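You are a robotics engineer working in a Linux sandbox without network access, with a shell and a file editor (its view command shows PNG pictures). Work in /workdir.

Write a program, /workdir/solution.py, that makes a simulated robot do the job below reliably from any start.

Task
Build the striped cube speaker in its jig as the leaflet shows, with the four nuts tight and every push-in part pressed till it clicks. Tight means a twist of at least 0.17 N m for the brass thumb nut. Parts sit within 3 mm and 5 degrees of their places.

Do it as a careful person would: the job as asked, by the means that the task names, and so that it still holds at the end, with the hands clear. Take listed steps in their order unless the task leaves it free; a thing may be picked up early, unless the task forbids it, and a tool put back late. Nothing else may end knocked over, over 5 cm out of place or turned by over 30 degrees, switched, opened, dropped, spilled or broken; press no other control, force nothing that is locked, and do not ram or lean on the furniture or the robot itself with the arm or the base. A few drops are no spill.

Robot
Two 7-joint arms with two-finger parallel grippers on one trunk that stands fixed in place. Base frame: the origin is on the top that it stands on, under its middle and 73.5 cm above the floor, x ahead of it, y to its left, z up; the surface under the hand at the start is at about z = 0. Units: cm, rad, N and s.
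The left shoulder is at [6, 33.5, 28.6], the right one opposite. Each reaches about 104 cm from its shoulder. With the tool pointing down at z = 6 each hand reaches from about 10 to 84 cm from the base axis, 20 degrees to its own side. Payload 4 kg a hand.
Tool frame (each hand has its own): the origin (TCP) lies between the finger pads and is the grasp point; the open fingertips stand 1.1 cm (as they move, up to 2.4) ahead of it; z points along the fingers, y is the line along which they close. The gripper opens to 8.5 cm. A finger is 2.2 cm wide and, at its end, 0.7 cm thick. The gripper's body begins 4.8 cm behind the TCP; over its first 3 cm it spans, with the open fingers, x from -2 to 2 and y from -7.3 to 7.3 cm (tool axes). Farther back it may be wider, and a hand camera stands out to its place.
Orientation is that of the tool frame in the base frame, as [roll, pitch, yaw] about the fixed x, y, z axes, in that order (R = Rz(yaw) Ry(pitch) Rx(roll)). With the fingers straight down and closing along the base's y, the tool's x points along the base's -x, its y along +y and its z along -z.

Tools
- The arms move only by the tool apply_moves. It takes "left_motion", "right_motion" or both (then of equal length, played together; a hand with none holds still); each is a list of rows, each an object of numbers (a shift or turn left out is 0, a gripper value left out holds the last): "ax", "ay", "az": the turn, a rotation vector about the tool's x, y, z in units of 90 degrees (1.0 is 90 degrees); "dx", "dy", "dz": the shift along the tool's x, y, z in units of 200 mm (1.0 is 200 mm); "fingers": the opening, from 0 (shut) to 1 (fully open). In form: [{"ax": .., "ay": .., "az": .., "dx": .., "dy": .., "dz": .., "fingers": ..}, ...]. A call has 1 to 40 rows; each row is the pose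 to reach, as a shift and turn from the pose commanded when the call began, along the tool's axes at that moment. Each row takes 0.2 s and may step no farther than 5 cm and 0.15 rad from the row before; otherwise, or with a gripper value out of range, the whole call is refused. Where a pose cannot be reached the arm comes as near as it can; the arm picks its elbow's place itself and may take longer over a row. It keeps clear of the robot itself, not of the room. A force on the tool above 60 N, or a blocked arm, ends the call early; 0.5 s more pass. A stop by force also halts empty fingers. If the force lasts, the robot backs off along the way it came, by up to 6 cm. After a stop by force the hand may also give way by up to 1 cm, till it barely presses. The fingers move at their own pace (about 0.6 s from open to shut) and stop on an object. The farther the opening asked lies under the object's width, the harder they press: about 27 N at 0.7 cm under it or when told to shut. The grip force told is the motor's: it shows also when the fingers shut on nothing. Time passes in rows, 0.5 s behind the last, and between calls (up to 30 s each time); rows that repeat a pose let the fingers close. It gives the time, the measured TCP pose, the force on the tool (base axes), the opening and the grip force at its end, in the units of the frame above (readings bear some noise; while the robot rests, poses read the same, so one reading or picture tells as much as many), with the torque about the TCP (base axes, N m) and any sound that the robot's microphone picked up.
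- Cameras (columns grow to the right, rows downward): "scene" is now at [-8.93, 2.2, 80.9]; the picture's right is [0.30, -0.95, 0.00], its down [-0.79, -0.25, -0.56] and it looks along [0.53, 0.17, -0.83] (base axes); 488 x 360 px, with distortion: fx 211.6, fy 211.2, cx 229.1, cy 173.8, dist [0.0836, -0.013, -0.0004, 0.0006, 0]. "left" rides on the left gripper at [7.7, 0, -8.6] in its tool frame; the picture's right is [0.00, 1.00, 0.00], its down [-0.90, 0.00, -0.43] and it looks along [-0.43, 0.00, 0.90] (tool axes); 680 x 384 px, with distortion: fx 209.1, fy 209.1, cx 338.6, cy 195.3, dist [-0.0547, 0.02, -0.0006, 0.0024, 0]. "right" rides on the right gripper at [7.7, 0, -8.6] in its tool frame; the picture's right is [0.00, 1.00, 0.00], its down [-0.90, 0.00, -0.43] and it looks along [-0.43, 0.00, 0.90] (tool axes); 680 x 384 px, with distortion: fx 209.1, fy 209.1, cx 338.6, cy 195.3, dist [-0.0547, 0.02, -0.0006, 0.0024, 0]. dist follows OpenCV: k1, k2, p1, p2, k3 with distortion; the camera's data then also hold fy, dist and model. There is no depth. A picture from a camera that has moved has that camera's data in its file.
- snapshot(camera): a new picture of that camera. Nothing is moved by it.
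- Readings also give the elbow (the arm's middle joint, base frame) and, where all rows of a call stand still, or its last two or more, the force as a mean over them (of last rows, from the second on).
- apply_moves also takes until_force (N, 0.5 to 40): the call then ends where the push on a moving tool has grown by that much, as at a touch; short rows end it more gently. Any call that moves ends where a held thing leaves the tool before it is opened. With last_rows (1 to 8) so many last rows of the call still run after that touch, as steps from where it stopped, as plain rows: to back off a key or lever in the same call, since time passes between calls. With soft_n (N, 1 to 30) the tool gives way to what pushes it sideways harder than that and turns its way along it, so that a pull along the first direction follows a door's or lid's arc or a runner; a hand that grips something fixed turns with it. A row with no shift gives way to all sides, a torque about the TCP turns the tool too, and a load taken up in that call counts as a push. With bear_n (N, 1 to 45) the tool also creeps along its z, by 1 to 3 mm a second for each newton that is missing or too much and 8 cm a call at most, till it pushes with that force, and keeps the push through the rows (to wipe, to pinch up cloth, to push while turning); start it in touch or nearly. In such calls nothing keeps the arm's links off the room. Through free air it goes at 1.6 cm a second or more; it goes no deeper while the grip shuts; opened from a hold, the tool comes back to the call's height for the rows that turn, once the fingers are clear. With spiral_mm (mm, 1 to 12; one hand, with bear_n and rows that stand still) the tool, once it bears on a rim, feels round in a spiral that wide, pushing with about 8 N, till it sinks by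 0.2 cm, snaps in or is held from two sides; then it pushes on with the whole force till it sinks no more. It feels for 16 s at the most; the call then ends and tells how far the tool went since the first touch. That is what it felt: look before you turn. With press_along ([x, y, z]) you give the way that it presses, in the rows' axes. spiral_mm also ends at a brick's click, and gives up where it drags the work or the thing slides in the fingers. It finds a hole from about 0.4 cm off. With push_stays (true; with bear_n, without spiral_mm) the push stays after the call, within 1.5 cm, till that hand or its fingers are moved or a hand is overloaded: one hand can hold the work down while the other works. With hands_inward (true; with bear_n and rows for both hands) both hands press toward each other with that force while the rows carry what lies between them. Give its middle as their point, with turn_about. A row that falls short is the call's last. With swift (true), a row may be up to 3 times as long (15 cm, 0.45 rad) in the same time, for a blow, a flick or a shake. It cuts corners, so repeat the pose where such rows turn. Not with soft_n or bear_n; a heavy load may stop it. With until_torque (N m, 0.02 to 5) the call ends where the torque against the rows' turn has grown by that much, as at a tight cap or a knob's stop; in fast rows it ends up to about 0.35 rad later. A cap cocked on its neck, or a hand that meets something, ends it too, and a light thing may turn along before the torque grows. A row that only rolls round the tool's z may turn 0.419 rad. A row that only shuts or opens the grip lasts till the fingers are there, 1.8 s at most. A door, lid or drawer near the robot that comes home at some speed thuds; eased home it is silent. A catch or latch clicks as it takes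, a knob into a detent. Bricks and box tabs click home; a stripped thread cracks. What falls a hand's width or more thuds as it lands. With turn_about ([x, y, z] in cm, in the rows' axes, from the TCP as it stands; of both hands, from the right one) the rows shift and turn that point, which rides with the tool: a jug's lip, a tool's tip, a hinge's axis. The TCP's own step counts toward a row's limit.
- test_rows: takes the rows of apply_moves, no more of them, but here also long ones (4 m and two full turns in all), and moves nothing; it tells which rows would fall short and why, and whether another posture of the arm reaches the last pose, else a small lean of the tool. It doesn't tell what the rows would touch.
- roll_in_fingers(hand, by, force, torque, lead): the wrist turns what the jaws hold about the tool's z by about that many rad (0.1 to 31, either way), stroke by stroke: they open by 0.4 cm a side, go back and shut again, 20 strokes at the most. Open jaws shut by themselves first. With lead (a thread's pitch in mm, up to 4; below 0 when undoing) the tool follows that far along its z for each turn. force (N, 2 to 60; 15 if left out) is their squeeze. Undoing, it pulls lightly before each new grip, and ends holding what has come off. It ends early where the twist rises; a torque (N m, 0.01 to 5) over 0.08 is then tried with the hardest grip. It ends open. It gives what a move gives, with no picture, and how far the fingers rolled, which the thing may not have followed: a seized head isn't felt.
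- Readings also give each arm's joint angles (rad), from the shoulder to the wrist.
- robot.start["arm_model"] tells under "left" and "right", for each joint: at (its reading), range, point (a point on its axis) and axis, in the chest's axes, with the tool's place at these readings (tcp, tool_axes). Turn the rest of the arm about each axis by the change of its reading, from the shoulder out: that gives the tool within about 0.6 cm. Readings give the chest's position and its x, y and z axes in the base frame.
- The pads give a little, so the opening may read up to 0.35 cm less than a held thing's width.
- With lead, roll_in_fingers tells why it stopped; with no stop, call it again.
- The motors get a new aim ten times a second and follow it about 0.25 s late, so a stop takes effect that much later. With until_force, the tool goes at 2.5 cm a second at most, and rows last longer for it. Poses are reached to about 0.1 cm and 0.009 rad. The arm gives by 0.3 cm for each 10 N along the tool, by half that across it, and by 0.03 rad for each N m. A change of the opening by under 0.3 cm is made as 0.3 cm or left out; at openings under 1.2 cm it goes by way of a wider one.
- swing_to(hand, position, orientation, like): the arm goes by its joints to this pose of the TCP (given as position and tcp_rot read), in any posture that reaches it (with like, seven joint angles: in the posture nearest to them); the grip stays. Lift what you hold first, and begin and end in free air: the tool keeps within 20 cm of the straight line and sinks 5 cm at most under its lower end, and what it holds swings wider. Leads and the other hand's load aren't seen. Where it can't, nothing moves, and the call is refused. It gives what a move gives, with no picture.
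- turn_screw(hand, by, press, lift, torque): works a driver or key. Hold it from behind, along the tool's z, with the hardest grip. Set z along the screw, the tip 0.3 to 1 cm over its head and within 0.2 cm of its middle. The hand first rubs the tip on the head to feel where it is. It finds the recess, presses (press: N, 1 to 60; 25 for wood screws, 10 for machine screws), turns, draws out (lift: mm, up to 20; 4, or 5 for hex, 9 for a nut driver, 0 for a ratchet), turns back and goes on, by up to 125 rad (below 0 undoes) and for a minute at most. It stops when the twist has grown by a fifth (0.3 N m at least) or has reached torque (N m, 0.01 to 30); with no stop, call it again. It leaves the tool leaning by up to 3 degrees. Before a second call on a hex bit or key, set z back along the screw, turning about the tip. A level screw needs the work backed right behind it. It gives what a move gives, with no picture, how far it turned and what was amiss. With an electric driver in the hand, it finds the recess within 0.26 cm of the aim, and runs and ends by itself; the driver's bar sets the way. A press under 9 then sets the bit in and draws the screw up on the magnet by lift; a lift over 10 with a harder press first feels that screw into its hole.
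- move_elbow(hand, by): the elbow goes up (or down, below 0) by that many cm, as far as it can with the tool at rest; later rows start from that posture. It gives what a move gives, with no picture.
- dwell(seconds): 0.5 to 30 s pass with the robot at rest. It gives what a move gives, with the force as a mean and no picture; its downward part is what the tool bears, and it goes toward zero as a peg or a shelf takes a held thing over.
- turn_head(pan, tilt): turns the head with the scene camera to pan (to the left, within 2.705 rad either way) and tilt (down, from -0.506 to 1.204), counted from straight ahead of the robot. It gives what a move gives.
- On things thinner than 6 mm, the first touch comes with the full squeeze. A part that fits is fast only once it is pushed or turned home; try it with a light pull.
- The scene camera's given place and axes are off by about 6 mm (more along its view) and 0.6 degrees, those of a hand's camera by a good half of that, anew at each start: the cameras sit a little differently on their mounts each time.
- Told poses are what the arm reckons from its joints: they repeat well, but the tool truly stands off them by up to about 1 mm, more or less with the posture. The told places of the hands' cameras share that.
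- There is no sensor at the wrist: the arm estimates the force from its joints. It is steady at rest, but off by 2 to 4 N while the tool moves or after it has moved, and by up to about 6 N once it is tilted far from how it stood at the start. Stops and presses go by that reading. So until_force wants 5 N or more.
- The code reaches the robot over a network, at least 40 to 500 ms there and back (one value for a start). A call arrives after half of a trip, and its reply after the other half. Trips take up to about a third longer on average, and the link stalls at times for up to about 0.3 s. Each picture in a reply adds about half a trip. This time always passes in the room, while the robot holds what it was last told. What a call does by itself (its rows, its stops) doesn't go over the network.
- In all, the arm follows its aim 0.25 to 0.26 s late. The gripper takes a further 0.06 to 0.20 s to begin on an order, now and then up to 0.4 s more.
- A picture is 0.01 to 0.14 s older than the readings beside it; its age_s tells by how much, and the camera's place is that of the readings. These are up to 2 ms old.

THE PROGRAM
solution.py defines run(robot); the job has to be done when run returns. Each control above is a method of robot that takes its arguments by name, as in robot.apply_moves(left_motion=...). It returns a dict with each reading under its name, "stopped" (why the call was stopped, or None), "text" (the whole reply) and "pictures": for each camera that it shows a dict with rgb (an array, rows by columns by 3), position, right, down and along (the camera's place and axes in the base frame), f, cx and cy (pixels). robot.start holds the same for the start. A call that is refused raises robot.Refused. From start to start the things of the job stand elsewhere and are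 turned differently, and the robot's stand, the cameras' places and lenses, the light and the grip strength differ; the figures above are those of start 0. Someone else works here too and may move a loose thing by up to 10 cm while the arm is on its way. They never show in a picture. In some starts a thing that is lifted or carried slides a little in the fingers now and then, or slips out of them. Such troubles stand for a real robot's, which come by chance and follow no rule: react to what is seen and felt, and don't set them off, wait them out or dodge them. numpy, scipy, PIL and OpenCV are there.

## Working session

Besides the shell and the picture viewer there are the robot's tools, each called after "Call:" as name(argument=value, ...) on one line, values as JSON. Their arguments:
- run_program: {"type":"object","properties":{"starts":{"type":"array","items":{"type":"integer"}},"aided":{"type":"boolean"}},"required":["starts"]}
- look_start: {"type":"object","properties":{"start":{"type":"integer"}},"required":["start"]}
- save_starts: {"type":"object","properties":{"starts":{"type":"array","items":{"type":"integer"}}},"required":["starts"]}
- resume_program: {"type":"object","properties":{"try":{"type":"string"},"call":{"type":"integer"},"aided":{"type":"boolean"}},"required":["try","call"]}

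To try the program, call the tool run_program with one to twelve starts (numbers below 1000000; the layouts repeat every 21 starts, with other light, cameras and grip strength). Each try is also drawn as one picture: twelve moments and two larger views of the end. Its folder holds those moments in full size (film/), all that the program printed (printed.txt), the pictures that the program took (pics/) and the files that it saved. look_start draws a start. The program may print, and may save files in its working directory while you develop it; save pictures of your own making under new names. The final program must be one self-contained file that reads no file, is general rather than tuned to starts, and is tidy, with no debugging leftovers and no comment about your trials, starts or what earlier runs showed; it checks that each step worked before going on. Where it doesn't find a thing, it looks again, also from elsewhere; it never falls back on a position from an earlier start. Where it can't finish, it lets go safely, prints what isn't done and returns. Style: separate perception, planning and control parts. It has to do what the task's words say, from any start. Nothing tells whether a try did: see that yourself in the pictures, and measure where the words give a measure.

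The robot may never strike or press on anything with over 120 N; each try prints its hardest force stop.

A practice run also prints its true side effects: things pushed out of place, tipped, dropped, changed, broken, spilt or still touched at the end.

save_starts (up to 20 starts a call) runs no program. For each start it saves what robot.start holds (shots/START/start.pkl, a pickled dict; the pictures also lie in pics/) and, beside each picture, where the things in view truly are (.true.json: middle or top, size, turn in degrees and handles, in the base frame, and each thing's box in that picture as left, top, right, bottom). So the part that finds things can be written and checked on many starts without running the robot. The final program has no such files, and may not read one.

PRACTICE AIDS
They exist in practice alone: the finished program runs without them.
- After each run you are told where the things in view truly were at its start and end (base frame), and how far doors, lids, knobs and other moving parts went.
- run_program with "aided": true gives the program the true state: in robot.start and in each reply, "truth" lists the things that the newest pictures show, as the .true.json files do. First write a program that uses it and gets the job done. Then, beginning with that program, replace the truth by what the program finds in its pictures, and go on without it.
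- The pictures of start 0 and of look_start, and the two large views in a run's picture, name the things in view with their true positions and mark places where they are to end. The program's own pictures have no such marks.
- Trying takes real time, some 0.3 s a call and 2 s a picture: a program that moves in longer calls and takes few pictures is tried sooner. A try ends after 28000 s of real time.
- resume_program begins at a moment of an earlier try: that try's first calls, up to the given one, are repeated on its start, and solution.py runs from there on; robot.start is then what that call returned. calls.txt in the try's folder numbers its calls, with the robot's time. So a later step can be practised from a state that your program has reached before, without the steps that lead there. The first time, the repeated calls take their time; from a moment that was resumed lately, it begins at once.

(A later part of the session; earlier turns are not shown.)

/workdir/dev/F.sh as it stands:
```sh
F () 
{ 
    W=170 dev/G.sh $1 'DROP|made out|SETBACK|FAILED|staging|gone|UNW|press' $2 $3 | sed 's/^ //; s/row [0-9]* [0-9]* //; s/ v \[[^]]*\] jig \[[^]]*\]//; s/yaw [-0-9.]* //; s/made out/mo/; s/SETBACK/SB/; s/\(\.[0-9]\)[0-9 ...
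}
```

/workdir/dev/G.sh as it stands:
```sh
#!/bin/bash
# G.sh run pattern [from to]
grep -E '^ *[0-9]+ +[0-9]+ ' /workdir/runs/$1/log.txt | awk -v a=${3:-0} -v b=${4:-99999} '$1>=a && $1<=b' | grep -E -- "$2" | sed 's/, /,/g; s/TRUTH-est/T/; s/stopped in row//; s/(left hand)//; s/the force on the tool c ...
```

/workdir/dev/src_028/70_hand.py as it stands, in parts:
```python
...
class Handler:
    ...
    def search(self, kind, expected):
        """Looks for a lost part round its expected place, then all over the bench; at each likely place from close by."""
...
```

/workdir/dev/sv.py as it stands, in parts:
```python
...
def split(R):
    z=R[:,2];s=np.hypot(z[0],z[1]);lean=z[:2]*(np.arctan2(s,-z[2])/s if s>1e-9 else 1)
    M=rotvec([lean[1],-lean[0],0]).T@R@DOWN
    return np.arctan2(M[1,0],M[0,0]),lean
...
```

Call:
run_program(starts=[81,82,84,85,86], aided=true)

```text
start 81: the program ran to its end; ended at 2139 s after 1141 calls; force stops 0; side effects: none; picture: runs/028_start81/film.png
truly, at the start (base frame, cm): felt damper middle [28.5, 23.2, 2.0], turned -165.0 degrees; birch ring middle [92.2, 26.6, 1.0], turned 165.0 degrees; walnut ring middle [75.1, 29.5, 1.0], turned 178.0 degrees; birch ring middle [71.8, 10.7, 1.0], turned -177.0 degrees; walnut ring middle [94.9, 11.0, 1.0], turned -176.0 degrees; birch driver board middle [39.7, 11.5, 0.8], turned 169.0 degrees; white cone driver middle [63.5, 24.8, 1.8], turned -157.0 degrees; walnut front plate middle [23.8, 12.2, 1.0], turned 169.0 degrees; battery pack middle [56.2, 32.6, 1.1], turned -169.0 degrees; amplifier module middle [38.7, 31.0, 1.1], turned 162.0 degrees; port tube middle [41.2, 21.9, 2.4], turned 178.0 degrees; brass thumb nut middle [46.1, 23.1, 0.7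], turned 161.0 degrees; brass thumb nut middle [45.8, 28.4, 0.7], turned -148.0 degrees; brass thumb nut middle [32.5, 34.1, 0.7], turned -178.0 degrees; brass thumb nut middle [37.2, 36.5, 0.7], turned -180.0 degrees; copper dome tweeter middle [29.6, 27.5, 0.9], turned 167.0 degrees
truly, at the end (base frame, cm): birch ring middle [57.0, 11.9, 6.3], turned 180.0 degrees; walnut ring middle [57.0, 12.0, 4.4], turned 180.0 degrees; birch ring middle [57.0, 12.0, 2.6], turned 180.0 degrees; walnut ring middle [57.0, 12.0, 8.2], turned 180.0 degrees; birch driver board middle [57.1, 12.0, 10.0], turned -180.0 degrees; walnut front plate middle [57.1, 12.0, 11.8], turned 180.0 degrees; brass thumb nut middle [61.7, 16.6, 13.2], turned 113.0 degrees; brass thumb nut middle [52.5, 16.6, 13.2], turned 98.0 degrees; brass thumb nut middle [61.7, 7.4, 13.2], turned 102.0 degrees; brass thumb nut middle [52.5, 7.4, 13.2], turned 177.0 degrees; copper dome tweeter middle [57.1, 7.5, 12.5], turned 151.0 degrees; aluminium knob middle [61.7, 12.0, 12.8], turned 165.0 degrees; aluminium knob middle [52.5, 12.0, 12.8], turned 141.0 degrees; power button middle [57.1, 16.6, 12.7], turned 146.0 degrees; round grille middle [57.1, 12.0, 12.3], turned 130.0 degrees; walnut speaker back middle [57.1, 12.0, 6.4], turned 180.0 degrees

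start 82: the program ran to its end; ended at 1825 s after 936 calls; force stops 0; side effects: none; picture: runs/028_start82/film.png
truly, at the start (base frame, cm): felt damper middle [28.8, 27.9, 2.0], turned 155.0 degrees; birch ring middle [92.9, 29.4, 1.0], turned 167.0 degrees; walnut ring middle [76.2, 26.7, 1.0], turned 168.0 degrees; birch ring middle [74.1, 11.5, 1.0], turned 176.0 degrees; walnut ring middle [95.0, 12.2, 1.0], turned -169.0 degrees; birch driver board middle [38.0, 12.4, 0.8], turned 177.0 degrees; white cone driver middle [61.8, 23.6, 1.8], turned -150.0 degrees; walnut front plate middle [22.0, 9.1, 1.0], turned -177.0 degrees; battery pack middle [45.2, 22.9, 1.1], turned -172.0 degrees; amplifier module middle [36.9, 29.3, 1.1], turned -165.0 degrees; port tube middle [45.6, 28.4, 2.4], turned 163.0 degrees; brass thumb nut middle [47.7, 34.4, 0.7], turned -170.0 degrees; brass thumb nut middle [42.0, 34.7, 0.7], turned 163.0 degrees; brass thumb nut middle [35.9, 35.7, 0.7], turned -173.0 degrees; brass thumb nut middle [30.1, 35.5, 0.7], turned 164.0 degrees; copper dome tweeter middle [14.7, 20.3, 0.9], turned -168.0 degrees
truly, at the end (base frame, cm): birch ring middle [57.0, 11.9, 6.3], turned 180.0 degrees; walnut ring middle [57.1, 11.9, 4.4], turned -180.0 degrees; birch ring middle [57.0, 11.9, 2.6], turned -180.0 degrees; walnut ring middle [57.0, 11.9, 8.2], turned 180.0 degrees; birch driver board middle [57.0, 11.9, 10.0], turned 180.0 degrees; walnut front plate middle [57.1, 11.9, 11.8], turned -180.0 degrees; brass thumb nut middle [52.5, 7.3, 13.2], turned 112.0 degrees; brass thumb nut middle [61.7, 16.5, 13.2], turned 87.0 degrees; brass thumb nut middle [52.5, 16.5, 13.2], turned 122.0 degrees; brass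 thumb nut middle [61.7, 7.3, 13.2], turned 86.0 degrees; copper dome tweeter middle [57.1, 7.4, 12.5], turned -180.0 degrees; aluminium knob middle [52.5, 11.9, 12.8], turned -137.0 degrees; aluminium knob middle [61.7, 11.9, 12.8], turned 148.0 degrees; power button middle [57.1, 16.5, 12.7], turned 178.0 degrees; round grille middle [57.1, 11.9, 12.3], turned 164.0 degrees; walnut speaker back middle [57.1, 11.9, 6.4], turned 180.0 degrees

start 84: the program ran to its end; ended at 2115 s after 1002 calls; force stops 0; side effects: none; picture: runs/028_start84/film.png
truly, at the start (base frame, cm): felt damper middle [26.2, 24.1, 2.0], turned -178.0 degrees; birch ring middle [95.4, 29.0, 1.0], turned 178.0 degrees; walnut ring middle [72.5, 30.3, 1.0], turned 172.0 degrees; birch ring middle [77.6, 8.9, 1.0], turned 178.0 degrees; walnut ring middle [95.5, 9.7, 1.0], turned 166.0 degrees; birch driver board middle [37.6, 12.0, 0.8], turned 170.0 degrees; white cone driver middle [61.0, 30.5, 1.8], turned 176.0 degrees; walnut front plate middle [17.6, 13.5, 1.0], turned -171.0 degrees; battery pack middle [45.1, 23.8, 1.1], turned -175.0 degrees; amplifier module middle [38.3, 24.5, 1.1], turned 168.0 degrees; port tube middle [31.0, 23.0, 2.4], turned 175.0 degrees; brass thumb nut middle [45.4, 33.5, 0.7], turned 152.0 degrees; brass thumb nut middle [40.3, 33.7, 0.7], turned -179.0 degrees; brass thumb nut middle [34.0, 33.1, 0.7], turned -164.0 degrees; brass thumb nut middle [30.6, 28.3, 0.7], turned -175.0 degrees; copper dome tweeter middle [20.0, 35.3, 0.9], turned -158.0 degrees
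truly, at the end (base frame, cm): birch ring middle [57.1, 11.9, 6.3], turned -180.0 degrees; walnut ring middle [57.0, 11.9, 4.4], turned 180.0 degrees; birch ring middle [57.0, 12.0, 2.6], turned -180.0 degrees; walnut ring middle [57.1, 11.9, 8.2], turned 180.0 degrees; birch driver board middle [57.1, 11.9, 10.0], turned -180.0 degrees; walnut front plate middle [57.1, 11.9, 11.8], turned 180.0 degrees; brass thumb nut middle [61.7, 16.5, 13.2], turned 74.0 degrees; brass thumb nut middle [52.5, 16.5, 13.2], turned 116.0 degrees; brass thumb nut middle [52.5, 7.3, 13.2], turned 132.0 degrees; brass thumb nut middle [61.7, 7.3, 13.2], turned 82.0 degrees; copper dome tweeter middle [57.1, 7.4, 12.5], turned -160.0 degrees; aluminium knob middle [52.5, 11.9, 12.8], turned -180.0 degrees; aluminium knob middle [61.7, 11.9, 12.8], turned -136.0 degrees; power button middle [57.1, 16.5, 12.7], turned 177.0 degrees; round grille middle [57.1, 11.9, 12.3], turned 163.0 degrees; walnut speaker back middle [57.1, 11.9, 6.4], turned -180.0 degrees

start 85: the program ran to its end; ended at 1734 s after 916 calls; force stops 0; side effects: none; picture: runs/028_start85/film.png
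truly, at the start (base frame, cm): felt damper middle [25.5, 23.5, 2.0], turned 161.0 degrees; birch ring middle [92.1, 26.9, 1.0], turned -162.0 degrees; walnut ring middle [76.3, 29.6, 1.0], turned 175.0 degrees; birch ring middle [72.3, 10.8, 1.0], turned 169.0 degrees; walnut ring middle [94.6, 9.7, 1.0], turned 170.0 degrees; birch driver board middle [39.0, 12.6, 0.8], turned -174.0 degrees; white cone driver middle [63.3, 25.7, 1.8], turned 158.0 degrees; walnut front plate middle [17.0, 11.9, 1.0], turned 166.0 degrees; battery pack middle [43.8, 23.7, 1.1], turned 171.0 degrees; amplifier module middle [37.1, 26.0, 1.1], turned 175.0 degrees; port tube middle [31.4, 22.4, 2.4], turned 156.0 degrees; brass thumb nut middle [46.3, 36.0, 0.7], turned -174.0 degrees; brass thumb nut middle [39.3, 31.7, 0.7], turned -149.0 degrees; brass thumb nut middle [32.9, 36.4, 0.7], turned 179.0 degrees; brass thumb nut middle [27.8, 29.8, 0.7], turned 158.0 degrees; copper dome tweeter middle [28.6, 34.3, 0.9], turned -179.0 degrees
truly, at the end (base frame, cm): birch ring middle [57.1, 12.0, 6.3], turned -180.0 degrees; walnut ring middle [57.1, 12.0, 4.4], turned -180.0 degrees; birch ring middle [57.1, 12.0, 2.6], turned 180.0 degrees; walnut ring middle [57.0, 12.0, 8.2], turned -180.0 degrees; birch driver board middle [57.1, 12.0, 10.0], turned 180.0 degrees; walnut front plate middle [57.1, 12.1, 11.8], turned 180.0 degrees; brass thumb nut middle [52.5, 16.6, 13.2], turned 115.0 degrees; brass thumb nut middle [61.7, 16.6, 13.2], turned 132.0 degrees; brass thumb nut middle [52.5, 7.4, 13.2], turned 101.0 degrees; brass thumb nut middle [61.7, 7.4, 13.2], turned 87.0 degrees; copper dome tweeter middle [57.1, 7.6, 12.5], turned 171.0 degrees; aluminium knob middle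 [52.5, 12.1, 12.8], turned -149.0 degrees; aluminium knob middle [61.7, 12.1, 12.8], turned 179.0 degrees; power button middle [57.1, 16.7, 12.7], turned 98.0 degrees; round grille middle [57.1, 12.1, 12.3], turned 101.0 degrees; walnut speaker back middle [57.1, 12.0, 6.4], turned 180.0 degrees

start 86: the program ran to its end; ended at 2218 s after 1191 calls; force stops 0; side effects: none; picture: runs/028_start86/film.png
truly, at the start (base frame, cm): felt damper middle [26.1, 25.2, 2.0], turned 178.0 degrees; birch ring middle [92.1, 26.8, 1.0], turned 176.0 degrees; walnut ring middle [75.6, 28.5, 1.0], turned 152.0 degrees; birch ring middle [74.0, 10.9, 1.0], turned -178.0 degrees; walnut ring middle [95.7, 11.7, 1.0], turned 178.0 degrees; birch driver board middle [38.2, 12.5, 0.8], turned -171.0 degrees; white cone driver middle [61.3, 26.8, 1.8], turned -154.0 degrees; walnut front plate middle [18.3, 12.0, 1.0], turned 175.0 degrees; battery pack middle [45.2, 25.4, 1.1], turned 163.0 degrees; amplifier module middle [36.5, 23.6, 1.1], turned 175.0 degrees; port tube middle [30.3, 23.8, 2.4], turned 174.0 degrees; brass thumb nut middle [47.8, 33.8, 0.7], turned 175.0 degrees; brass thumb nut middle [40.6, 32.7, 0.7], turned 156.0 degrees; brass thumb nut middle [35.3, 33.2, 0.7], turned 179.0 degrees; brass thumb nut middle [28.1, 32.3, 0.7], turned -177.0 degrees; copper dome tweeter middle [21.6, 25.9, 0.9], turned 164.0 degrees
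truly, at the end (base frame, cm): birch ring middle [57.0, 11.9, 6.3], turned 180.0 degrees; walnut ring middle [57.1, 11.9, 4.4], turned -180.0 degrees; birch ring middle [57.0, 11.9, 2.6], turned 180.0 degrees; walnut ring middle [57.1, 11.9, 8.2], turned 180.0 degrees; birch driver board middle [57.1, 11.9, 10.0], turned -180.0 degrees; walnut front plate middle [57.1, 11.9, 11.8], turned 180.0 degrees; brass thumb nut middle [61.7, 16.5, 13.2], turned 112.0 degrees; brass thumb nut middle [52.5, 16.5, 13.2], turned 149.0 degrees; brass thumb nut middle [52.5, 7.3, 13.2], turned 46.0 degrees; copper dome tweeter middle [57.1, 7.4, 12.5], turned 152.0 degrees; aluminium knob middle [52.5, 11.9, 12.8], turned 179.0 degrees; aluminium knob middle [61.7, 11.9, 12.8], turned -156.0 degrees; power button middle [57.1, 16.5, 12.7], turned -135.0 degrees; round grille middle [57.1, 11.9, 12.3], turned 152.0 degrees; walnut speaker back middle [57.1, 11.9, 6.4], turned -180.0 degrees; leaflet middle [39.4, -9.2, 13.3], turned 179.0 degrees
```

```bash
cd /workdir; source dev/F.sh; for r in 81 82 84 85 86; do echo "== $r drops $(grep -c DROP runs/028_start$r/log.txt)"; F 028_start$r | grep -E " SB " | cut -c1-80; done; grep -l CRASH runs/028*/log.txt; python - <<'E'
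import glob,re,numpy as np
for f in sorted(glob.glob('/workdir/runs/02[78]_*/log.txt')):
    for l in open(f):
        m=re.search(r'inspect (.*?) \[(.*?)\] (\S+) agree (\S+) (\S+) ?(T \[(.*?)\] yaw (\S+) tilt (\d+))?',l)
        if m:
            d=np.array([float(x) for x in re.split('[, ]+',m[2].strip())]);t=m[7] and np.array([float(x) for x in re.split('[, ]+',m[7].strip())])
            if t is None or np.abs((d+t)[:2]).max()>.25 or (m[1]!='thumb nut' and abs((d+t)[2])>.25) or int(m[9])%180>3: print(f[14:25],l.strip()[:150])
E
```

```text
== 81 drops 11
210 SB it didn't find its way into its seat 
297 SB the fingers met something on their way down 
862 SB the fingers didn't close on it 
== 82 drops 10
213 SB it isn't where it was 
240 SB it isn't where it was 
== 84 drops 10
678 SB a move ended 28.2 cm short; 7 : the held thing left the tool
== 85 drops 9
87 SB a move ended 8.1 cm short; 12 : the held thing left the tool
393 SB a move ended 0.2 cm short; 19 : the held thing left the tool
420 SB a move ended 0.4 cm short; 6 : the held thing left the tool
== 86 drops 14
58 SB the fingers didn't close on it 
110 SB the fingers met something on their way down 
425 SB a move ended 21.3 cm short; 5 : the held thing left the tool
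544 SB a move ended 0.1 cm short; 3 : the held thing left the tool
744 SB a move ended 2.9 cm short; 5 : the held thing left the tool
027_start76 208    522 inspect amplifier [-0.0, -0.04, 0.06] 0.001 agree 0.898 0.790 TRUTH-est [-0.04, 0.05, -0.06] yaw 0.0 tilt 0
027_start76 265    634 inspect battery [-0.02, 0.01, -0.11] 0.000 agree 0.899 0.975 TRUTH-est [-0.01, 0.03, 0.11] yaw 0.0 tilt 0
027_start76 308    716 inspect felt damper [0.02, 0.01, 0.07] 0.000 agree 0.966 1.000 TRUTH-est [-0.07, 0.02, -0.07] yaw 147.0 tilt 0
027_start76 378    868 inspect port tube [-0.01, -0.02, 0.0] 0.001 agree 0.926 0.864 TRUTH-est [-0.04, 0.04, -0.0] yaw -66.0 tilt 0
027_start76 398    904 inspect birch ring [-0.04, -0.0, 0.01] 0.006 agree 0.925 0.934 TRUTH-est [-0.09, 0.03, 0.04] yaw -180.0 tilt 0
027_start76 431    964 inspect walnut ring [0.01, 0.02, -0.04] 0.012 agree 0.894 0.981 TRUTH-est [-0.1, -0.0, 0.09] yaw 180.0 tilt 0
027_start76 466   1027 inspect birch ring [-0.01, -0.04, 0.03] 0.005 agree 0.932 0.946 TRUTH-est [-0.08, 0.03, 0.01] yaw 179.0 tilt 0
027_start76 510   1112 inspect walnut ring [0.03, 0.03, 0.03] 0.009 agree 0.908 0.960 TRUTH-est [-0.1, -0.0, 0.02] yaw 180.0 tilt 0
027_start76 527   1143 inspect driver board [-0.02, 0.01, -0.0] 0.002 agree 0.948 0.977 TRUTH-est [-0.08, 0.08, 0.0] yaw 180.0 tilt 0
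027_start76 543   1172 inspect cone driver [0.02, 0.04, -0.04] 0.009 agree 0.967 0.997 TRUTH-est [-0.12, 0.05, 0.04] yaw 145.0 tilt 0
027_start76 564   1206 inspect front plate [0.05, -0.01, -0.05] 0.006 agree 0.886 0.967 TRUTH-est [-0.05, -0.0, 0.05] yaw 180.0 tilt 0
027_start76 610   1298 inspect thumb nut [-0.01, -0.02, 0.5] 0.000 agree 0.918 1.000 TRUTH-est [-0.07, -0.0, 0.0] yaw 87.0 tilt 0
027_start76 629   1335 inspect thumb nut [0.0, -0.04, 0.52] 0.000 agree 0.874 0.887 TRUTH-est [-0.11, 0.03, -0.02] yaw 85.0 tilt 0
027_start76 676   1427 inspect thumb nut [-0.19, -0.17, 0.27] 0.000 agree 0.907 0.997 TRUTH-est [0.12, 0.09, 0.24] yaw 85.0 tilt 0
027_start76 697   1466 inspect thumb nut [-0.01, -0.08, 0.42] 0.000 agree 0.945 0.994 TRUTH-est [-0.06, 0.07, 0.08] yaw 96.0 tilt 0
027_start76 742   1549 inspect button [-0.02, 0.01, 0.07] 0.000 agree 0.937 1.000
027_start76 773   1600 inspect knob [-0.02, -0.04, -0.02] 0.000 agree 0.981 0.999
027_start76 822   1693 inspect knob [-0.02, 0.05, 0.07] 0.000 agree 1.000 1.000
027_start76 843   1729 inspect tweeter [0.01, -0.12, -0.04] 0.000 agree 0.563 0.948 TRUTH-est [-0.02, 0.04, 0.05] yaw 169.0 tilt 0
027_start76 861   1760 inspect grille [0.01, -0.02, 0.11] 0.024 agree 0.721 0.567
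027_start77 128    315 inspect amplifier [0.01, 0.04, 0.11] 0.001 agree 0.955 0.979 TRUTH-est [0.05, -0.07, -0.12] yaw 0.0 tilt 0
027_start77 147    350 inspect battery [-0.04, -0.01, -0.04] 0.000 agree 0.928 0.986 TRUTH-est [0.11, -0.07, 0.04] yaw 179.0 tilt 0
027_start77 193    433 inspect felt damper [0.01, 0.02, 0.1] 0.000 agree 0.957 1.000 TRUTH-est [0.03, -0.08, -0.1] yaw -171.0 tilt 0
027_start77 235    516 inspect port tube [0.01, -0.05, 0.1] 0.001 agree 0.884 0.887 TRUTH-est [0.08, -0.03, -0.1] yaw 122.0 tilt 0
027_start77 278    608 inspect birch ring [-0.07, -0.04, 0.05] 0.014 agree 0.912 0.947 TRUTH-est [0.05, -0.08, -0.0] yaw 180.0 tilt 0
027_start77 322    703 inspect walnut ring [-0.0, 0.0, 0.01] 0.010 agree 0.873 0.991 TRUTH-est [0.06, -0.07, 0.03] yaw -180.0 tilt 0
027_start77 353    764 inspect birch ring [0.02, 0.04, 0.05] 0.009 agree 0.920 0.938 TRUTH-est [0.05, -0.01, -0.0] yaw 180.0 tilt 0
027_start77 409    872 inspect walnut ring [0.05, 0.04, 0.02] 0.005 agree 0.887 0.967 TRUTH-est [0.01, -0.04, 0.03] yaw 180.0 tilt 0
027_start78 136    314 inspect amplifier [0.04, -0.01, 0.15] 0.001 agree 0.852 0.990 TRUTH-est [-0.06, 0.05, -0.15] yaw 0.0 tilt 0
027_start78 193    413 inspect battery [-0.02, 0.02, -0.04] 0.000 agree 0.971 0.984 TRUTH-est [0.08, 0.06, 0.04] yaw 180.0 tilt 0
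027_start78 236    487 inspect felt damper [-0.04, 0.01, 0.11] 0.000 agree 0.922 1.000 TRUTH-est [-0.01, 0.08, -0.11] yaw 143.0 tilt 0
027_start78 256    518 inspect port tube [0.02, -0.01, 0.04] 0.000 agree 0.926 0.873 TRUTH-est [0.03, 0.08, -0.04] yaw 133.0 tilt 0
027_start78 304    604 inspect birch ring [-0.08, 0.07, 0.05] 0.005 agree 0.913 0.931 TRUTH-est [0.01, 0.1, 0.01] yaw -180.0 tilt 0
027_start78 375    742 inspect walnut ring [-0.02, 0.05, 0.05] 0.003 agree 0.929 0.985 TRUTH-est [0.04, 0.05, 0.0] yaw -180.0 tilt 0
027_start78 405    794 inspect birch ring [-0.01, -0.0, 0.04] 0.005 agree 0.920 0.915 TRUTH-est [-0.04, 0.06, 0.01] yaw -180.0 tilt 0
027_start78 434    847 inspect walnut ring [-0.03, -0.07, 0.05] 0.005 agree 0.906 0.957 TRUTH-est [-0.01, 0.04, -0.0] yaw -180.0 tilt 0
027_start78 501    968 inspect driver board [0.1, 0.03, 0.02] 0.003 agree 0.929 0.962 TRUTH-est [-0.01, 0.11, -0.02] yaw -180.0 tilt 0
027_start78 521    996 inspect cone driver [0.02, 0.03, 0.03] 0.011 agree 0.989 1.000 TRUTH-est [-0.04, -0.0, -0.04] yaw 151.0 tilt 0
027_start78 565   1081 inspect front plate [0.02, -0.02, -0.02] 0.007 agree 0.745 0.969 TRUTH-est [-0.03, 0.1, 0.02] yaw -180.0 tilt 0
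027_start78 661   1283 inspect thumb nut [0.08, 0.0, 0.58] 0.000 agree 0.861 1.000 TRUTH-est [-0.01, 0.1, -0.08] yaw 116.0 tilt 0
027_start78 733   1429 inspect thumb nut [0.07, -0.01, 0.55] 0.000 agree 0.884 0.536 TRUTH-est [0.0, 0.09, -0.05] yaw 100.0 tilt 0
027_start78 769   1499 inspect thumb nut [-0.2, 0.09, 0.02] 0.000 agree 0.667 0.971 TRUTH-est [0.15, -0.03, 0.48] yaw 113.0 tilt 0
027_start78 885   1765 inspect thumb nut [0.05, -0.01, 0.53] 0.000 agree 0.945 0.551 TRUTH-est [0.04, 0.09, -0.03] yaw -144.0 tilt 0
027_start78 956   1895 inspect button [0.08, 0.04, 0.08] 0.000 agree 0.935 1.000
027_start78 987   1941 inspect knob [0.04, 0.01, 0.07] 0.000 agree 1.000 0.998
027_start78 1020   1989 inspect knob [0.05, 0.06, 0.09] 0.000 agree 0.981 0.944
027_start78 1105   2148 inspect tweeter [0.05, 0.06, 0.01] 0.000 agree 0.514 0.894 TRUTH-est [-0.08, -0.15, -0.01] yaw -21.0 tilt 0
027_start78 1172   2279 inspect grille [-0.1, 0.16, 0.19] 0.064 agree 0.692 0.940
027_start78 1197   2334 inspect grille [-0.04, -0.07, -0.03] 0.044 agree 0.658 0.922
027_start79 76    188 inspect amplifier [0.05, 0.02, 0.21] 0.000 agree 0.761 0.999 TRUTH-est [-0.02, -0.14, -0.21] yaw -180.0 tilt 0
027_start79 196    446 inspect battery [0.02, -0.05, -0.04] 0.000 agree 0.855 0.999 TRUTH-est [0.12, -0.08, 0.04] yaw -180.0 tilt 0
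027_start79 224    494 inspect felt damper [0.01, 0.06, 0.19] 0.000 agree 0.831 1.000 TRUTH-est [-0.03, -0.15, -0.19] yaw -165.0 tilt 0
027_start79 246    529 inspect port tube [0.04, 0.01, 0.04] 0.001 agree 0.795 0.912 TRUTH-est [-0.04, -0.05, -0.03] yaw 159.0 tilt 0
027_start79 269    567 inspect birch ring [-0.04, -0.01, 0.02] 0.001 agree 0.917 0.940 TRUTH-est [0.04, -0.15, 0.03] yaw -180.0 tilt 0
027_start79 317    660 inspect walnut ring [-0.01, 0.07, 0.03] 0.009 agree 0.895 0.989 TRUTH-est [0.06, -0.11, 0.02] yaw -180.0 tilt 0
027_start79 351    720 inspect birch ring [-0.03, -0.01, 0.07] 0.003 agree 0.932 0.918 TRUTH-est [-0.01, -0.1, -0.01] yaw -180.0 tilt 0
027_start79 386    781 inspect walnut ring [0.05, 0.02, 0.04] 0.003 agree 0.906 0.952 TRUTH-est [-0.04, -0.11, 0.01] yaw -180.0 tilt 0
027_start79 432    861 inspect driver board [0.05, 0.0, 0.03] 0.002 agree 0.942 0.960 TRUTH-est [0.01, -0.11, -0.03] yaw -180.0 tilt 0
027_start79 500   1008 inspect cone driver [-0.1, 0.06, -0.04] 0.017 agree 0.951 1.000 TRUTH-est [-0.01, -0.07, 0.04] yaw 159.0 tilt 0
027_start79 542   1089 inspect front plate [0.01, -0.02, -0.01] 0.001 agree 0.888 0.960 TRUTH-est [0.0, -0.09, 0.01] yaw -180.0 tilt 0
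027_start79 586   1178 inspect thumb nut [0.01, -0.02, 0.56] 0.000 agree 0.896 1.000 TRUTH-est [0.02, -0.04, -0.07] yaw 173.0 tilt 0
027_start79 633   1267 inspect thumb nut [-0.01, -0.08, 0.53] 0.000 agree 0.928 0.500 TRUTH-est [0.04, -0.06, -0.03] yaw 91.0 tilt 0
027_start79 677   1354 inspect thumb nut [-0.13, 0.04, 0.06] 0.000 agree 0.488 0.985 TRUTH-est [0.13, -0.16, 0.44] yaw 113.0 tilt 0
027_start79 698   1392 inspect thumb nut [-0.05, -0.05, 0.6] 0.000 agree 1.000 0.684 TRUTH-est [0.04, -0.08, -0.1] yaw 77.0 tilt 0
028_start81 78    173 inspect amplifier [-0.03, -0.01, 0.12] 0.001 agree 0.818 0.999 TRUTH-est [-0.04, -0.01, -0.12] yaw -180.0 tilt 0
028_start81 101    207 inspect battery [-0.02, 0.01, -0.09] 0.000 agree 0.928 0.997 TRUTH-est [-0.02, -0.04, 0.09] yaw -179.0 tilt 0
028_start81 198    394 inspect felt damper [0.07, -0.0, 0.1] 0.000 agree 0.966 1.000 TRUTH-est [-0.12, -0.01, -0.1] yaw -60.0 tilt 0
028_start81 234    464 inspect port tube [0.07, 0.02, 0.03] 0.000 agree 0.918 0.905 TRUTH-est [-0.13, -0.03, -0.03] yaw 158.0 tilt 0
028_start81 264    508 inspect birch ring [-0.07, -0.06, 0.02] 0.003 agree 0.909 0.938 TRUTH-est [-0.02, 0.02, 0.03] yaw -180.0 tilt 0
028_start81 292    562 inspect walnut ring [-0.01, 0.05, 0.01] 0.007 agree 0.890 0.988 TRUTH-est [-0.1, -0.03, 0.04] yaw -180.0 tilt 0
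028_start81 340    653 inspect birch ring [-0.04, 0.0, 0.07] 0.002 agree 0.926 0.915 TRUTH-est [-0.06, -0.03, -0.02] yaw -180.0 tilt 0
028_start81 396    754 inspect walnut ring [0.02, 0.05, 0.04] 0.008 agree 0.923 0.955 TRUTH-est [-0.08, 0.02, 0.01] yaw -180.0 tilt 0
028_start81 415    782 inspect driver board [0.07, 0.0, 0.01] 0.007 agree 0.926 0.971 TRUTH-est [-0.05, 0.02, -0.01] yaw -179.0 tilt 0
028_start81 431    807 inspect cone driver [0.04, -0.01, -0.02] 0.015 agree 0.967 1.000 TRUTH-est [-0.02, 0.02, 0.02] yaw 158.0 tilt 0
028_start81 477    891 inspect front plate [-0.0, -0.0, -0.01] 0.005 agree 0.904 0.971 TRUTH-est [-0.04, 0.02, 0.0] yaw -179.0 tilt 0
028_start81 551   1027 inspect thumb nut [0.05, 0.01, 0.54] 0.000 agree 0.968 1.000 TRUTH-est [-0.13, -0.03, -0.04] yaw 98.0 tilt 0
028_start81 571   1063 inspect thumb nut [0.04, -0.08, 0.52] 0.000 agree 0.955 0.575 TRUTH-est [-0.13, 0.04, -0.03] yaw 113.0 tilt 0
028_start81 615   1146 inspect thumb nut [-0.12, -0.1, 0.38] 0.000 agree 0.980 1.000 TRUTH-est [0.01, 0.09, 0.11] yaw 177.0 tilt 0
028_start81 638   1181 inspect thumb nut [-0.05, -0.09, 0.53] 0.000 agree 0.982 0.857 TRUTH-est [-0.1, 0.07, -0.04] yaw 102.0 tilt 0
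028_start81 739   1378 inspect button [0.08, 0.05, 0.04] 0.000 agree 0.905 0.990
028_start81 1009   1932 inspect knob [0.04, -0.05, -0.03] 0.000 agree 1.000 1.000
028_start81 1045   1989 inspect knob [0.04, -0.06, 0.01] 0.000 agree 0.963 1.000
028_start81 1076   2032 inspect tweeter [0.06, -0.07, -0.04] 0.000 agree 0.493 0.967 TRUTH-est [-0.17, 0.05, 0.04] yaw 151.0 tilt 0
028_start81 1140   2136 inspect grille [0.05, -0.04, 0.1] 0.014 agree 0.667 0.710
028_start82 49    126 inspect amplifier [0.02, 0.06, 0.15] 0.001 agree 0.682 0.999 TRUTH-est [-0.13, -0.17, -0.17] yaw 180.0 tilt 0
028_start82 100    230 inspect battery [-0.01, -0.02, -0.08] 0.000 agree 0.797 0.983 TRUTH-est [-0.01, -0.13, 0.06] yaw -180.0 tilt 0
028_start82 127    275 inspect felt damper [0.03, 0.01, 0.1] 0.000 agree 0.771 1.000 TRUTH-est [-0.1, -0.14, -0.12] yaw 120.0 tilt 0
028_start82 144    308 inspect port tube [-0.05, 0.04, 0.02] 0.001 agree 0.893 0.925 TRUTH-est [-0.12, -0.15, -0.04] yaw 133.0 tilt 0
028_start82 192    402 inspect birch ring [-0.04, -0.08, 0.13] 0.009 agree 0.911 0.946 TRUTH-est [-0.1, -0.21, -0.1] yaw 180.0 tilt 0
028_start82 210    437 inspect walnut ring [0.12, -0.03, 0.12] 0.004 agree 0.833 0.986 TRUTH-est [-0.11, -0.17, -0.09] yaw 180.0 tilt 0
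028_start82 279    557 inspect birch ring [-0.08, -0.02, 0.1] 0.013 agree 0.825 0.944 TRUTH-est [-0.11, -0.14, -0.07] yaw -180.0 tilt 0
028_start82 335    664 inspect walnut ring [-0.04, -0.0, 0.09] 0.017 agree 0.723 0.971 TRUTH-est [-0.17, -0.15, -0.06] yaw -180.0 tilt 0
028_start82 396    767 inspect driver board [-0.04, -0.03, 0.07] 0.019 agree 0.706 0.977 TRUTH-est [-0.1, -0.23, -0.09] yaw -180.0 tilt 0
028_start82 441    854 inspect cone driver [-0.13, -0.1, -0.01] 0.031 agree 0.813 0.998 TRUTH-est [-0.09, -0.17, -0.02] yaw 162.0 tilt 0
028_start82 461    887 inspect front plate [0.02, -0.03, 0.04] 0.008 agree 0.741 0.971 TRUTH-est [-0.09, -0.12, -0.07] yaw -180.0 tilt 0
028_start82 480    926 inspect thumb nut [-0.18, -0.05, 0.04] 0.000 agree 0.604 0.981 TRUTH-est [0.1, -0.05, 0.42] yaw 122.0 tilt 0
028_start82 600   1186 inspect thumb nut [0.11, 0.14, 0.5] 0.000 agree 0.726 0.999 TRUTH-est [-0.09, -0.24, -0.03] yaw 87.0 tilt 0
028_start82 619   1223 inspect thumb nut [0.05, 0.03, 0.47] 0.000 agree 0.917 1.000 TRUTH-est [-0.14, -0.05, -0.01] yaw 112.0 tilt 0
028_start82 651   1277 inspect thumb nut [0.19, 0.11, 0.64] 0.000 agree 0.982 1.000 TRUTH-est [-0.17, -0.24, -0.18] yaw 86.0 tilt 0
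028_start82 751   1486 inspect button [0.12, 0.11, 0.01] 0.000 agree 0.688 1.000
028_start82 780   1533 inspect knob [-0.04, -0.04, -0.02] 0.000 agree 0.759 1.000
028_start82 852   1660 inspect knob [0.13, 0.01, 0.11] 0.000 agree 0.704 1.000
028_start82 900   1746 inspect tweeter [0.05, -0.12, -0.04] 0.000 agree 0.620 0.971 TRUTH-est [-0.11, -0.09, -0.01] yaw -179.0 tilt 0
028_start82 935   1821 inspect grille [0.08, -0.04, 0.14] 0.094 agree 0.622 0.767
028_start84 141    344 inspect amplifier [0.03, 0.04, 0.19] 0.001 agree 0.852 0.999 TRUTH-est [0.06, 0.0, -0.2] yaw 0.0 tilt 0
028_start84 185    435 inspect battery [-0.03, 0.04, -0.06] 0.000 agree 0.913 0.997 TRUTH-est [0.13, 0.09, 0.06] yaw -179.0 tilt 0
028_start84 212    486 inspect felt damper [0.09, -0.0, 0.13] 0.000 agree 0.948 1.000 TRUTH-est [0.09, 0.0, -0.13] yaw 151.0 tilt 0
028_start84 235    524 inspect port tube [0.01, -0.02, -0.0] 0.000 agree 0.909 0.927 TRUTH-est [0.08, 0.03, -0.0] yaw 147.0 tilt 0
028_start84 264    587 inspect birch ring [-0.01, 0.01, 0.06] 0.006 agree 0.923 0.945 TRUTH-est [0.11, 0.1, -0.01] yaw -180.0 tilt 0
028_start84 330    731 inspect walnut ring [0.02, -0.06, 0.01] 0.005 agree 0.877 0.983 TRUTH-est [0.09, 0.06, 0.04] yaw -180.0 tilt 0
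028_start84 411    898 inspect birch ring [0.04, -0.04, 0.04] 0.003 agree 0.934 0.937 TRUTH-est [0.05, 0.01, 0.0] yaw -180.0 tilt 0
028_start84 469   1013 inspect walnut ring [0.04, 0.02, 0.02] 0.005 agree 0.908 0.968 TRUTH-est [0.0, 0.0, 0.03] yaw 180.0 tilt 0
028_start84 491   1050 inspect driver board [-0.02, -0.01, 0.02] 0.005 agree 0.951 0.982 TRUTH-est [0.03, 0.02, -0.02] yaw -180.0 tilt 0
028_start84 590   1296 inspect cone driver [-0.0, 0.01, 0.02] 0.010 agree 0.951 1.000 TRUTH-est [0.03, 0.03, -0.03] yaw 120.0 tilt 0
028_start84 610   1331 inspect front plate [-0.02, 0.01, 0.01] 0.001 agree 0.830 0.968 TRUTH-est [0.04, 0.02, -0.01] yaw 180.0 tilt 0
028_start84 629   1370 inspect thumb nut [-0.01, 0.04, 0.62] 0.000 agree 0.962 1.000 TRUTH-est [0.04, 0.07, -0.13] yaw 117.0 tilt 0
028_start84 650   1410 inspect thumb nut [0.03, 0.06, 0.55] 0.000 agree 0.991 0.846 TRUTH-est [0.03, 0.05, -0.06] yaw 74.0 tilt 0
028_start84 669   1449 inspect thumb nut [-0.11, -0.07, 0.29] 0.000 agree 1.000 1.000 TRUTH-est [0.17, 0.18, 0.21] yaw 132.0 tilt 0
028_start84 767   1668 inspect thumb nut [0.04, 0.05, 0.55] 0.000 agree 1.000 0.992 TRUTH-est [0.02, 0.02, -0.06] yaw 82.0 tilt 0
028_start84 849   1828 inspect button [0.05, 0.01, 0.12] 0.000 agree 0.841 1.000
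028_start84 893   1916 inspect knob [0.04, -0.04, 0.02] 0.000 agree 1.000 1.000
028_start84 922   1967 inspect knob [0.0, 0.04, 0.09] 0.000 agree 0.980 1.000
028_start84 983   2078 inspect tweeter [-0.03, -0.08, -0.09] 0.000 agree 0.577 1.000 TRUTH-est [0.06, 0.16, 0.08] yaw -160.0 tilt 0
028_start84 1001   2111 inspect grille [0.03, 0.04, 0.08] 0.026 agree 0.650 0.896
028_start85 154    358 inspect amplifier [-0.01, 0.0, 0.06] 0.001 agree 0.875 0.974 TRUTH-est [0.04, -0.01, -0.06] yaw -180.0 tilt 0
028_start85 173    390 inspect battery [-0.03, 0.03, 0.03] 0.000 agree 0.870 0.986 TRUTH-est [0.08, -0.03, -0.02] yaw -180.0 tilt 0
028_start85 217    466 inspect felt damper [0.08, 0.01, 0.13] 0.000 agree 0.975 1.000 TRUTH-est [-0.02, -0.03, -0.13] yaw 120.0 tilt 0
028_start85 317    665 inspect port tube [0.05, -0.03, 0.05] 0.001 agree 0.894 0.869 TRUTH-est [-0.01, -0.01, -0.05] yaw -177.0 tilt 0
028_start85 385    796 inspect birch ring [-0.04, -0.01, 0.06] 0.006 agree 0.925 0.941 TRUTH-est [0.07, -0.01, -0.01] yaw -180.0 tilt 0
028_start85 412    852 inspect walnut ring [0.14, -0.05, 0.02] 0.003 agree 0.904 0.983 TRUTH-est [0.03, 0.04, 0.03] yaw -180.0 tilt 0
028_start85 469    955 inspect birch ring [-0.04, -0.0, 0.02] 0.003 agree 0.953 0.935 TRUTH-est [-0.03, 0.04, 0.03] yaw -180.0 tilt 0
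028_start85 525   1063 inspect walnut ring [-0.04, 0.01, 0.04] 0.008 agree 0.912 0.953 TRUTH-est [0.01, 0.05, 0.01] yaw -180.0 tilt 0
028_start85 546   1094 inspect driver board [0.09, 0.08, 0.02] 0.004 agree 0.933 0.977 TRUTH-est [0.03, -0.03, -0.02] yaw -180.0 tilt 0
028_start85 566   1124 inspect cone driver [-0.01, -0.02, -0.02] 0.012 agree 0.967 0.999 TRUTH-est [0.03, -0.0, 0.02] yaw 113.0 tilt 0
028_start85 611   1212 inspect front plate [-0.06, 0.01, -0.01] 0.007 agree 0.903 0.970 TRUTH-est [-0.0, 0.07, 0.01] yaw 180.0 tilt 0
028_start85 630   1247 inspect thumb nut [0.02, -0.02, 0.55] 0.000 agree 0.960 1.000 TRUTH-est [-0.04, -0.02, -0.05] yaw 115.0 tilt 0
028_start85 651   1283 inspect thumb nut [0.0, -0.02, 0.57] 0.000 agree 0.928 0.811 TRUTH-est [-0.01, 0.06, -0.07] yaw 132.0 tilt 0
028_start85 670   1319 inspect thumb nut [-0.03, -0.13, 0.4] 0.000 agree 0.940 0.997 TRUTH-est [0.08, 0.12, 0.1] yaw 100.0 tilt 0
028_start85 701   1371 inspect thumb nut [0.08, -0.06, 0.47] 0.000 agree 0.944 1.000 TRUTH-est [-0.02, -0.0, 0.03] yaw 87.0 tilt 0
028_start85 756   1470 inspect button [0.01, -0.0, 0.08] 0.000 agree 0.906 1.000
028_start85 788   1521 inspect knob [-0.0, 0.02, -0.02] 0.000 agree 0.962 1.000
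028_start85 837   1603 inspect knob [-0.01, 0.01, 0.06] 0.000 agree 0.963 1.000
028_start85 886   1686 inspect tweeter [0.04, -0.07, 0.01] 0.000 agree 0.757 0.911 TRUTH-est [-0.02, 0.06, -0.01] yaw 171.0 tilt 0
028_start85 915   1731 inspect grille [0.05, -0.0, 0.15] 0.020 agree 0.746 0.898
028_start86 51    118 inspect amplifier [0.0, 0.06, 0.17] 0.001 agree 0.852 0.953 TRUTH-est [0.08, -0.04, -0.17] yaw -179.0 tilt 0
028_start86 263    562 inspect battery [-0.02, -0.06, -0.11] 0.000 agree 0.884 0.991 TRUTH-est [0.13, -0.04, 0.11] yaw 0.0 tilt 0
028_start86 291    606 inspect felt damper [0.0, -0.01, 0.14] 0.000 agree 0.932 1.000 TRUTH-est [0.07, -0.05, -0.14] yaw 150.0 tilt 0
028_start86 309    635 inspect port tube [0.02, 0.04, 0.09] 0.001 agree 0.885 0.844 TRUTH-est [0.1, -0.06, -0.09] yaw 146.0 tilt 0
028_start86 392    777 inspect birch ring [-0.06, -0.05, 0.05] 0.001 agree 0.927 0.951 TRUTH-est [0.07, -0.01, -0.0] yaw -180.0 tilt 0
028_start86 464    910 inspect walnut ring [0.08, 0.0, 0.03] 0.007 agree 0.890 0.980 TRUTH-est [0.09, -0.0, 0.01] yaw -180.0 tilt 0
028_start86 523   1010 inspect birch ring [-0.08, 0.04, 0.07] 0.006 agree 0.929 0.948 TRUTH-est [0.08, -0.04, -0.02] yaw -180.0 tilt 0
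028_start86 579   1112 inspect walnut ring [0.03, -0.06, 0.03] 0.005 agree 0.862 0.968 TRUTH-est [0.07, 0.04, 0.01] yaw 180.0 tilt 0
028_start86 622   1188 inspect driver board [0.01, -0.01, 0.01] 0.001 agree 0.926 0.982 TRUTH-est [0.05, 0.05, -0.02] yaw -180.0 tilt 0
028_start86 665   1267 inspect cone driver [0.04, -0.05, 0.02] 0.010 agree 0.973 0.999 TRUTH-est [-0.0, 0.01, -0.03] yaw 134.0 tilt 0
028_start86 710   1352 inspect front plate [0.06, 0.02, 0.02] 0.007 agree 0.856 0.964 TRUTH-est [0.1, 0.03, -0.03] yaw 180.0 tilt 0
028_start86 834   1586 inspect thumb nut [-0.11, -0.06, 0.15] 0.000 agree 0.667 0.972 TRUTH-est [0.09, 0.08, 0.34] yaw 149.0 tilt 0
028_start86 853   1620 inspect thumb nut [0.04, 0.1, 0.55] 0.000 agree 0.973 0.854 TRUTH-est [0.05, -0.04, -0.06] yaw 112.0 tilt 0
028_start86 925   1757 inspect thumb nut [-0.09, 0.03, 0.43] 0.000 agree 0.939 0.997 TRUTH-est [0.08, 0.07, 0.07] yaw 46.0 tilt 0
028_start86 971   1836 inspect thumb nut [0.03, 0.1, 0.56] 0.000 agree 0.944 0.994 TRUTH-est [0.07, -0.04, -0.07] yaw 86.0 tilt 0
028_start86 1040   1968 inspect button [0.02, 0.04, 0.07] 0.000 agree 0.891 1.000
028_start86 1071   2014 inspect knob [0.0, 0.1, 0.04] 0.000 agree 1.000 1.000
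028_start86 1110   2074 inspect knob [0.1, 0.02, 0.07] 0.000 agree 0.944 1.000
028_start86 1155   2148 inspect tweeter [-0.01, -0.01, 0.08] 0.000 agree 0.671 0.936 TRUTH-est [0.08, -0.01, -0.09] yaw 152.0 tilt 0
028_start86 1190   2215 inspect grille [0.04, 0.1, 0.24] 0.029 agree 0.695 0.996
```

```bash
cd /workdir
./build.sh final; awk 'length>120 {print FILENAME": "FNR": "length}' solution.py | wc -l; for f in src/*.py; do grep -v '#dbg$' $f | awk -v f=$f 'length>120 {print f": "$0}'; done | cut -c5-200; cat src/00_head.py; sed -n 1,60p src/50_reach.py
```

```text
2195 lines
24
20_parts.py:         self.solids = self.solids or [block(*self.half, 0, self.height) if self.period else drum(self.radius, 0, self.height)]
20_parts.py:         grid = corners(*[np.linspace(0.15 - half, half - 0.15, int(2 + 3.4 * half)) for half in (*self.half, self.height / 2)])
20_parts.py:         grid = corners(*[np.arange(-half - 1.2, half + 1.3, 0.3) for half in (*self.half, self.height / 2)]) + self.middle
20_parts.py:                np.vstack([rectangle(0.82, 2.42, 2.13, rounding=0.3), rectangle(0.85, 2.45, 0.1, rounding=0.3, underside=True)]),
20_parts.py:                marks=[rectangle(0.17, 1.5, 2.2), facing_down(rectangle(0.82, 2.42, 0, rounding=0.3), 0.07), *side_edges(0.9, 2.5, 2.2)])
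20_parts.py:             [(band(0.6, 1.25), "pale", True), (band(0, 0.3), "pale", False)], 2.2, reversible=True, tones=("grey", "pale"))
20_parts.py:               solids=[np.vstack([drum(2.9, 0.4, 1.0), drum(2.44, 1.0, 1.28)]), drum(2.4, 0, 0.4)], tones=("grey", "dark"),
20_parts.py: NUT = disc("thumb nut", 1.2, 1.4, [cylinder(1.14, 1.38, 0.35), circle(0.3, 1.36)], [(band(0.5, 1.1), "brass", True)], 0.35,
20_parts.py:            solids=[drum(1.18, 0.35, 1.4), drum(0.68, 0, 0.35)], marks=[circle(0.68, 1.38), *rims_below((0.3, 0), (0.68, 0), (1.14, 0.37))])
20_parts.py: BUTTON = disc("button", 0.8, 1.3, [circle(0.74, 1.29), circle(0.8, 0.04, underside=True)], [(band(0, 0.65), "red", True)], 0.4,
20_parts.py:         return min((self.turned(spin * UP) for spin in spins), key=lambda part: norm(turn_of(inverse(pose) @ part.pose)))
32_detect.py:                 hits, seen = (cv2.filter2D(layer, -1, kernel, borderType=cv2.BORDER_CONSTANT) for layer in (share, seen))
34_fit.py:             slope = norm(view.sample(view.rgb, pixels + 0.6 * normals) - view.sample(view.rgb, pixels - 0.6 * normals), 2)
36_search.py:         """Throws the part into the coloured space many times, and jiggles each throw till it fits.  The best come first."""
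36_search.py:                 turns[better], places[better], scores[better] = new_turns[better], new_places[better], new_scores[better]
40_scene.py:     spots = np.array([(x, y, 0) for x, y in ROD_SPOTS]) if part.kind.hole else part.kind.outline * bool(part.kind.period)
50_reach.py:     lift = np.arctan2(norm(wrist[:2]), wrist[2]) - np.arctan2(FOREARM * np.sin(elbow), UPPER_ARM + FOREARM * np.cos(elbow))
54_righting.py:         return [flat_pose(0, 0, 0, turn) @ wall @ way for turn in np.arange(4) * PI / 2 for way in (np.eye(4), by_faces)]
54_righting.py:     gaps = {other: KDTree(other.top[:, :2]).query(part.top[:, :2])[0].min() for other in scene.loose if other is not part}
54_righting.py:         staging = None if isinstance(mover, Fallen) else plan_staging(mover, seat if mover is part else None, obstacles, shelves)
70_hand.py:         """Looks for a lost part round its expected place, then all over the bench; at each likely place from close by."""
70_hand.py:                     if part and (part.score > PLAIN_EVIDENCE or guess in standing or gap_between(part.pose, expected) < 1):
80_job.py: NUDGES = [(0, 0, 0)] + [(0.14 * np.cos(angle), 0.14 * np.sin(angle), 0) for angle in np.array([0, 3, 1, 4, 2, 5]) * PI / 3]
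80_job.py:                 self.placed = Part(part.kind, flat_pose(*part.pose[:2, 3], seat[2, 3], yaw_of(part.spun_towards(seat).pose)))
"""Builds the striped cube speaker in its jig with the left arm and its hand camera."""

from dataclasses import dataclass
from functools import cached_property, lru_cache
from itertools import islice

import cv2
import numpy as np
from scipy.ndimage import maximum_filter, uniform_filter
from scipy.spatial import ConvexHull, KDTree
from scipy.spatial.transform import Rotation
# ======================================================================================
# Planning: what the left arm reaches, and its ways through free space.
# ======================================================================================

SHOULDER = np.array([6.0, 33.5, 28.6])
UPPER_ARM, FOREARM, WRIST_TO_TCP = 42.08, 31.43, 31.0
NEAREST, EASY_REACH, FARTHEST = 25.5, 72.0, 73.2  # of the wrist from the shoulder
COLUMN_RADIUS = 6.0
LEAFLET_SIDE = -0.5  # the leaflets stand to the right of this y
OUTSTRETCHED = tool_pose((74, 20, 41), -PI, (0.95, -0.19))  # the hand nearly in line with the forearm


def wrist_of(tool):
    return tool[:3, 3] - WRIST_TO_TCP * tool[:3, 2] - SHOULDER


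def posture(tool):
    """The joint angles that reach this pose with the elbow up."""
    wrist = wrist_of(tool)
    azimuth = np.arctan2(wrist[1], wrist[0])
    elbow = np.arccos(np.clip((wrist @ wrist - UPPER_ARM ** 2 - FOREARM ** 2) / (2 * UPPER_ARM * FOREARM), -1, 1))
    lift = np.arctan2(norm(wrist[:2]), wrist[2]) - np.arctan2(FOREARM * np.sin(elbow), UPPER_ARM + FOREARM * np.cos(elbow))
    rest = (flat_pose(0, 0, 0, azimuth) @ pose_of(turn=(0, lift + elbow, 0))).T @ tool
    twist = wrap(np.arctan2(rest[1, 2], rest[0, 2]), PI)
    rest = flat_pose(0, 0, 0, -twist) @ rest
    return np.array([-azimuth, lift, 0, elbow, twist, np.arctan2(rest[0, 2], rest[2, 2]),
                     np.arctan2(-rest[1, 0], -rest[1, 1])])


def reachable(tool, farthest=EASY_REACH):
    joints = posture(tool)
    return (NEAREST <= norm(wrist_of(tool)) <= farthest and abs(joints[4]) < 1.2 and abs(joints[5]) < 1.95
            and abs(joints[6]) < 2.8 and polar(tool)[3] > -1.52 * PI)


def comfortable(tool):
    """Whether the pose is well away from the trunk, from the wrist's stop and from where the wrist may turn over."""
    joints = posture(tool)
    return (joints[0] < 1.2 and joints[3] < 2.4 and 0.25 < joints[5] < 1.7 and abs(joints[6]) < 2.4
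            and abs(polar(tool)[3] + joints[0] + PI) < 2.5)


def within_reach(tool):
    """The pose, leaned about its TCP by the least that brings it into easy reach."""
    yaw, lean = yaw_and_lean(tool)
    outward = (tool[:2, 3] - SHOULDER[:2]) / norm(tool[:2, 3] - SHOULDER[:2])
    for extra in np.arange(0, 1, 0.02):
        leaned = tool_pose(tool[:3, 3], yaw, lean + extra * outward * np.sign(norm(wrist_of(tool)) - 50))
        wrist = wrist_of(leaned)
        if NEAREST <= norm(wrist) <= EASY_REACH and wrist[:2] @ outward > 12 and posture(leaned)[5] < 1.9:
            break
    return leaned


def polar(tool):
    """Coordinates in which a straight way keeps the wrist in reach and its last joint in range."""
    wrist = wrist_of(tool)
    azimuth = np.arctan2(wrist[1], wrist[0])
    yaw, lean = yaw_and_lean(tool)
    return np.array([norm(wrist[:2]), azimuth, tool[2, 3], azimuth - (azimuth - yaw) % (2 * PI), *lean])
```

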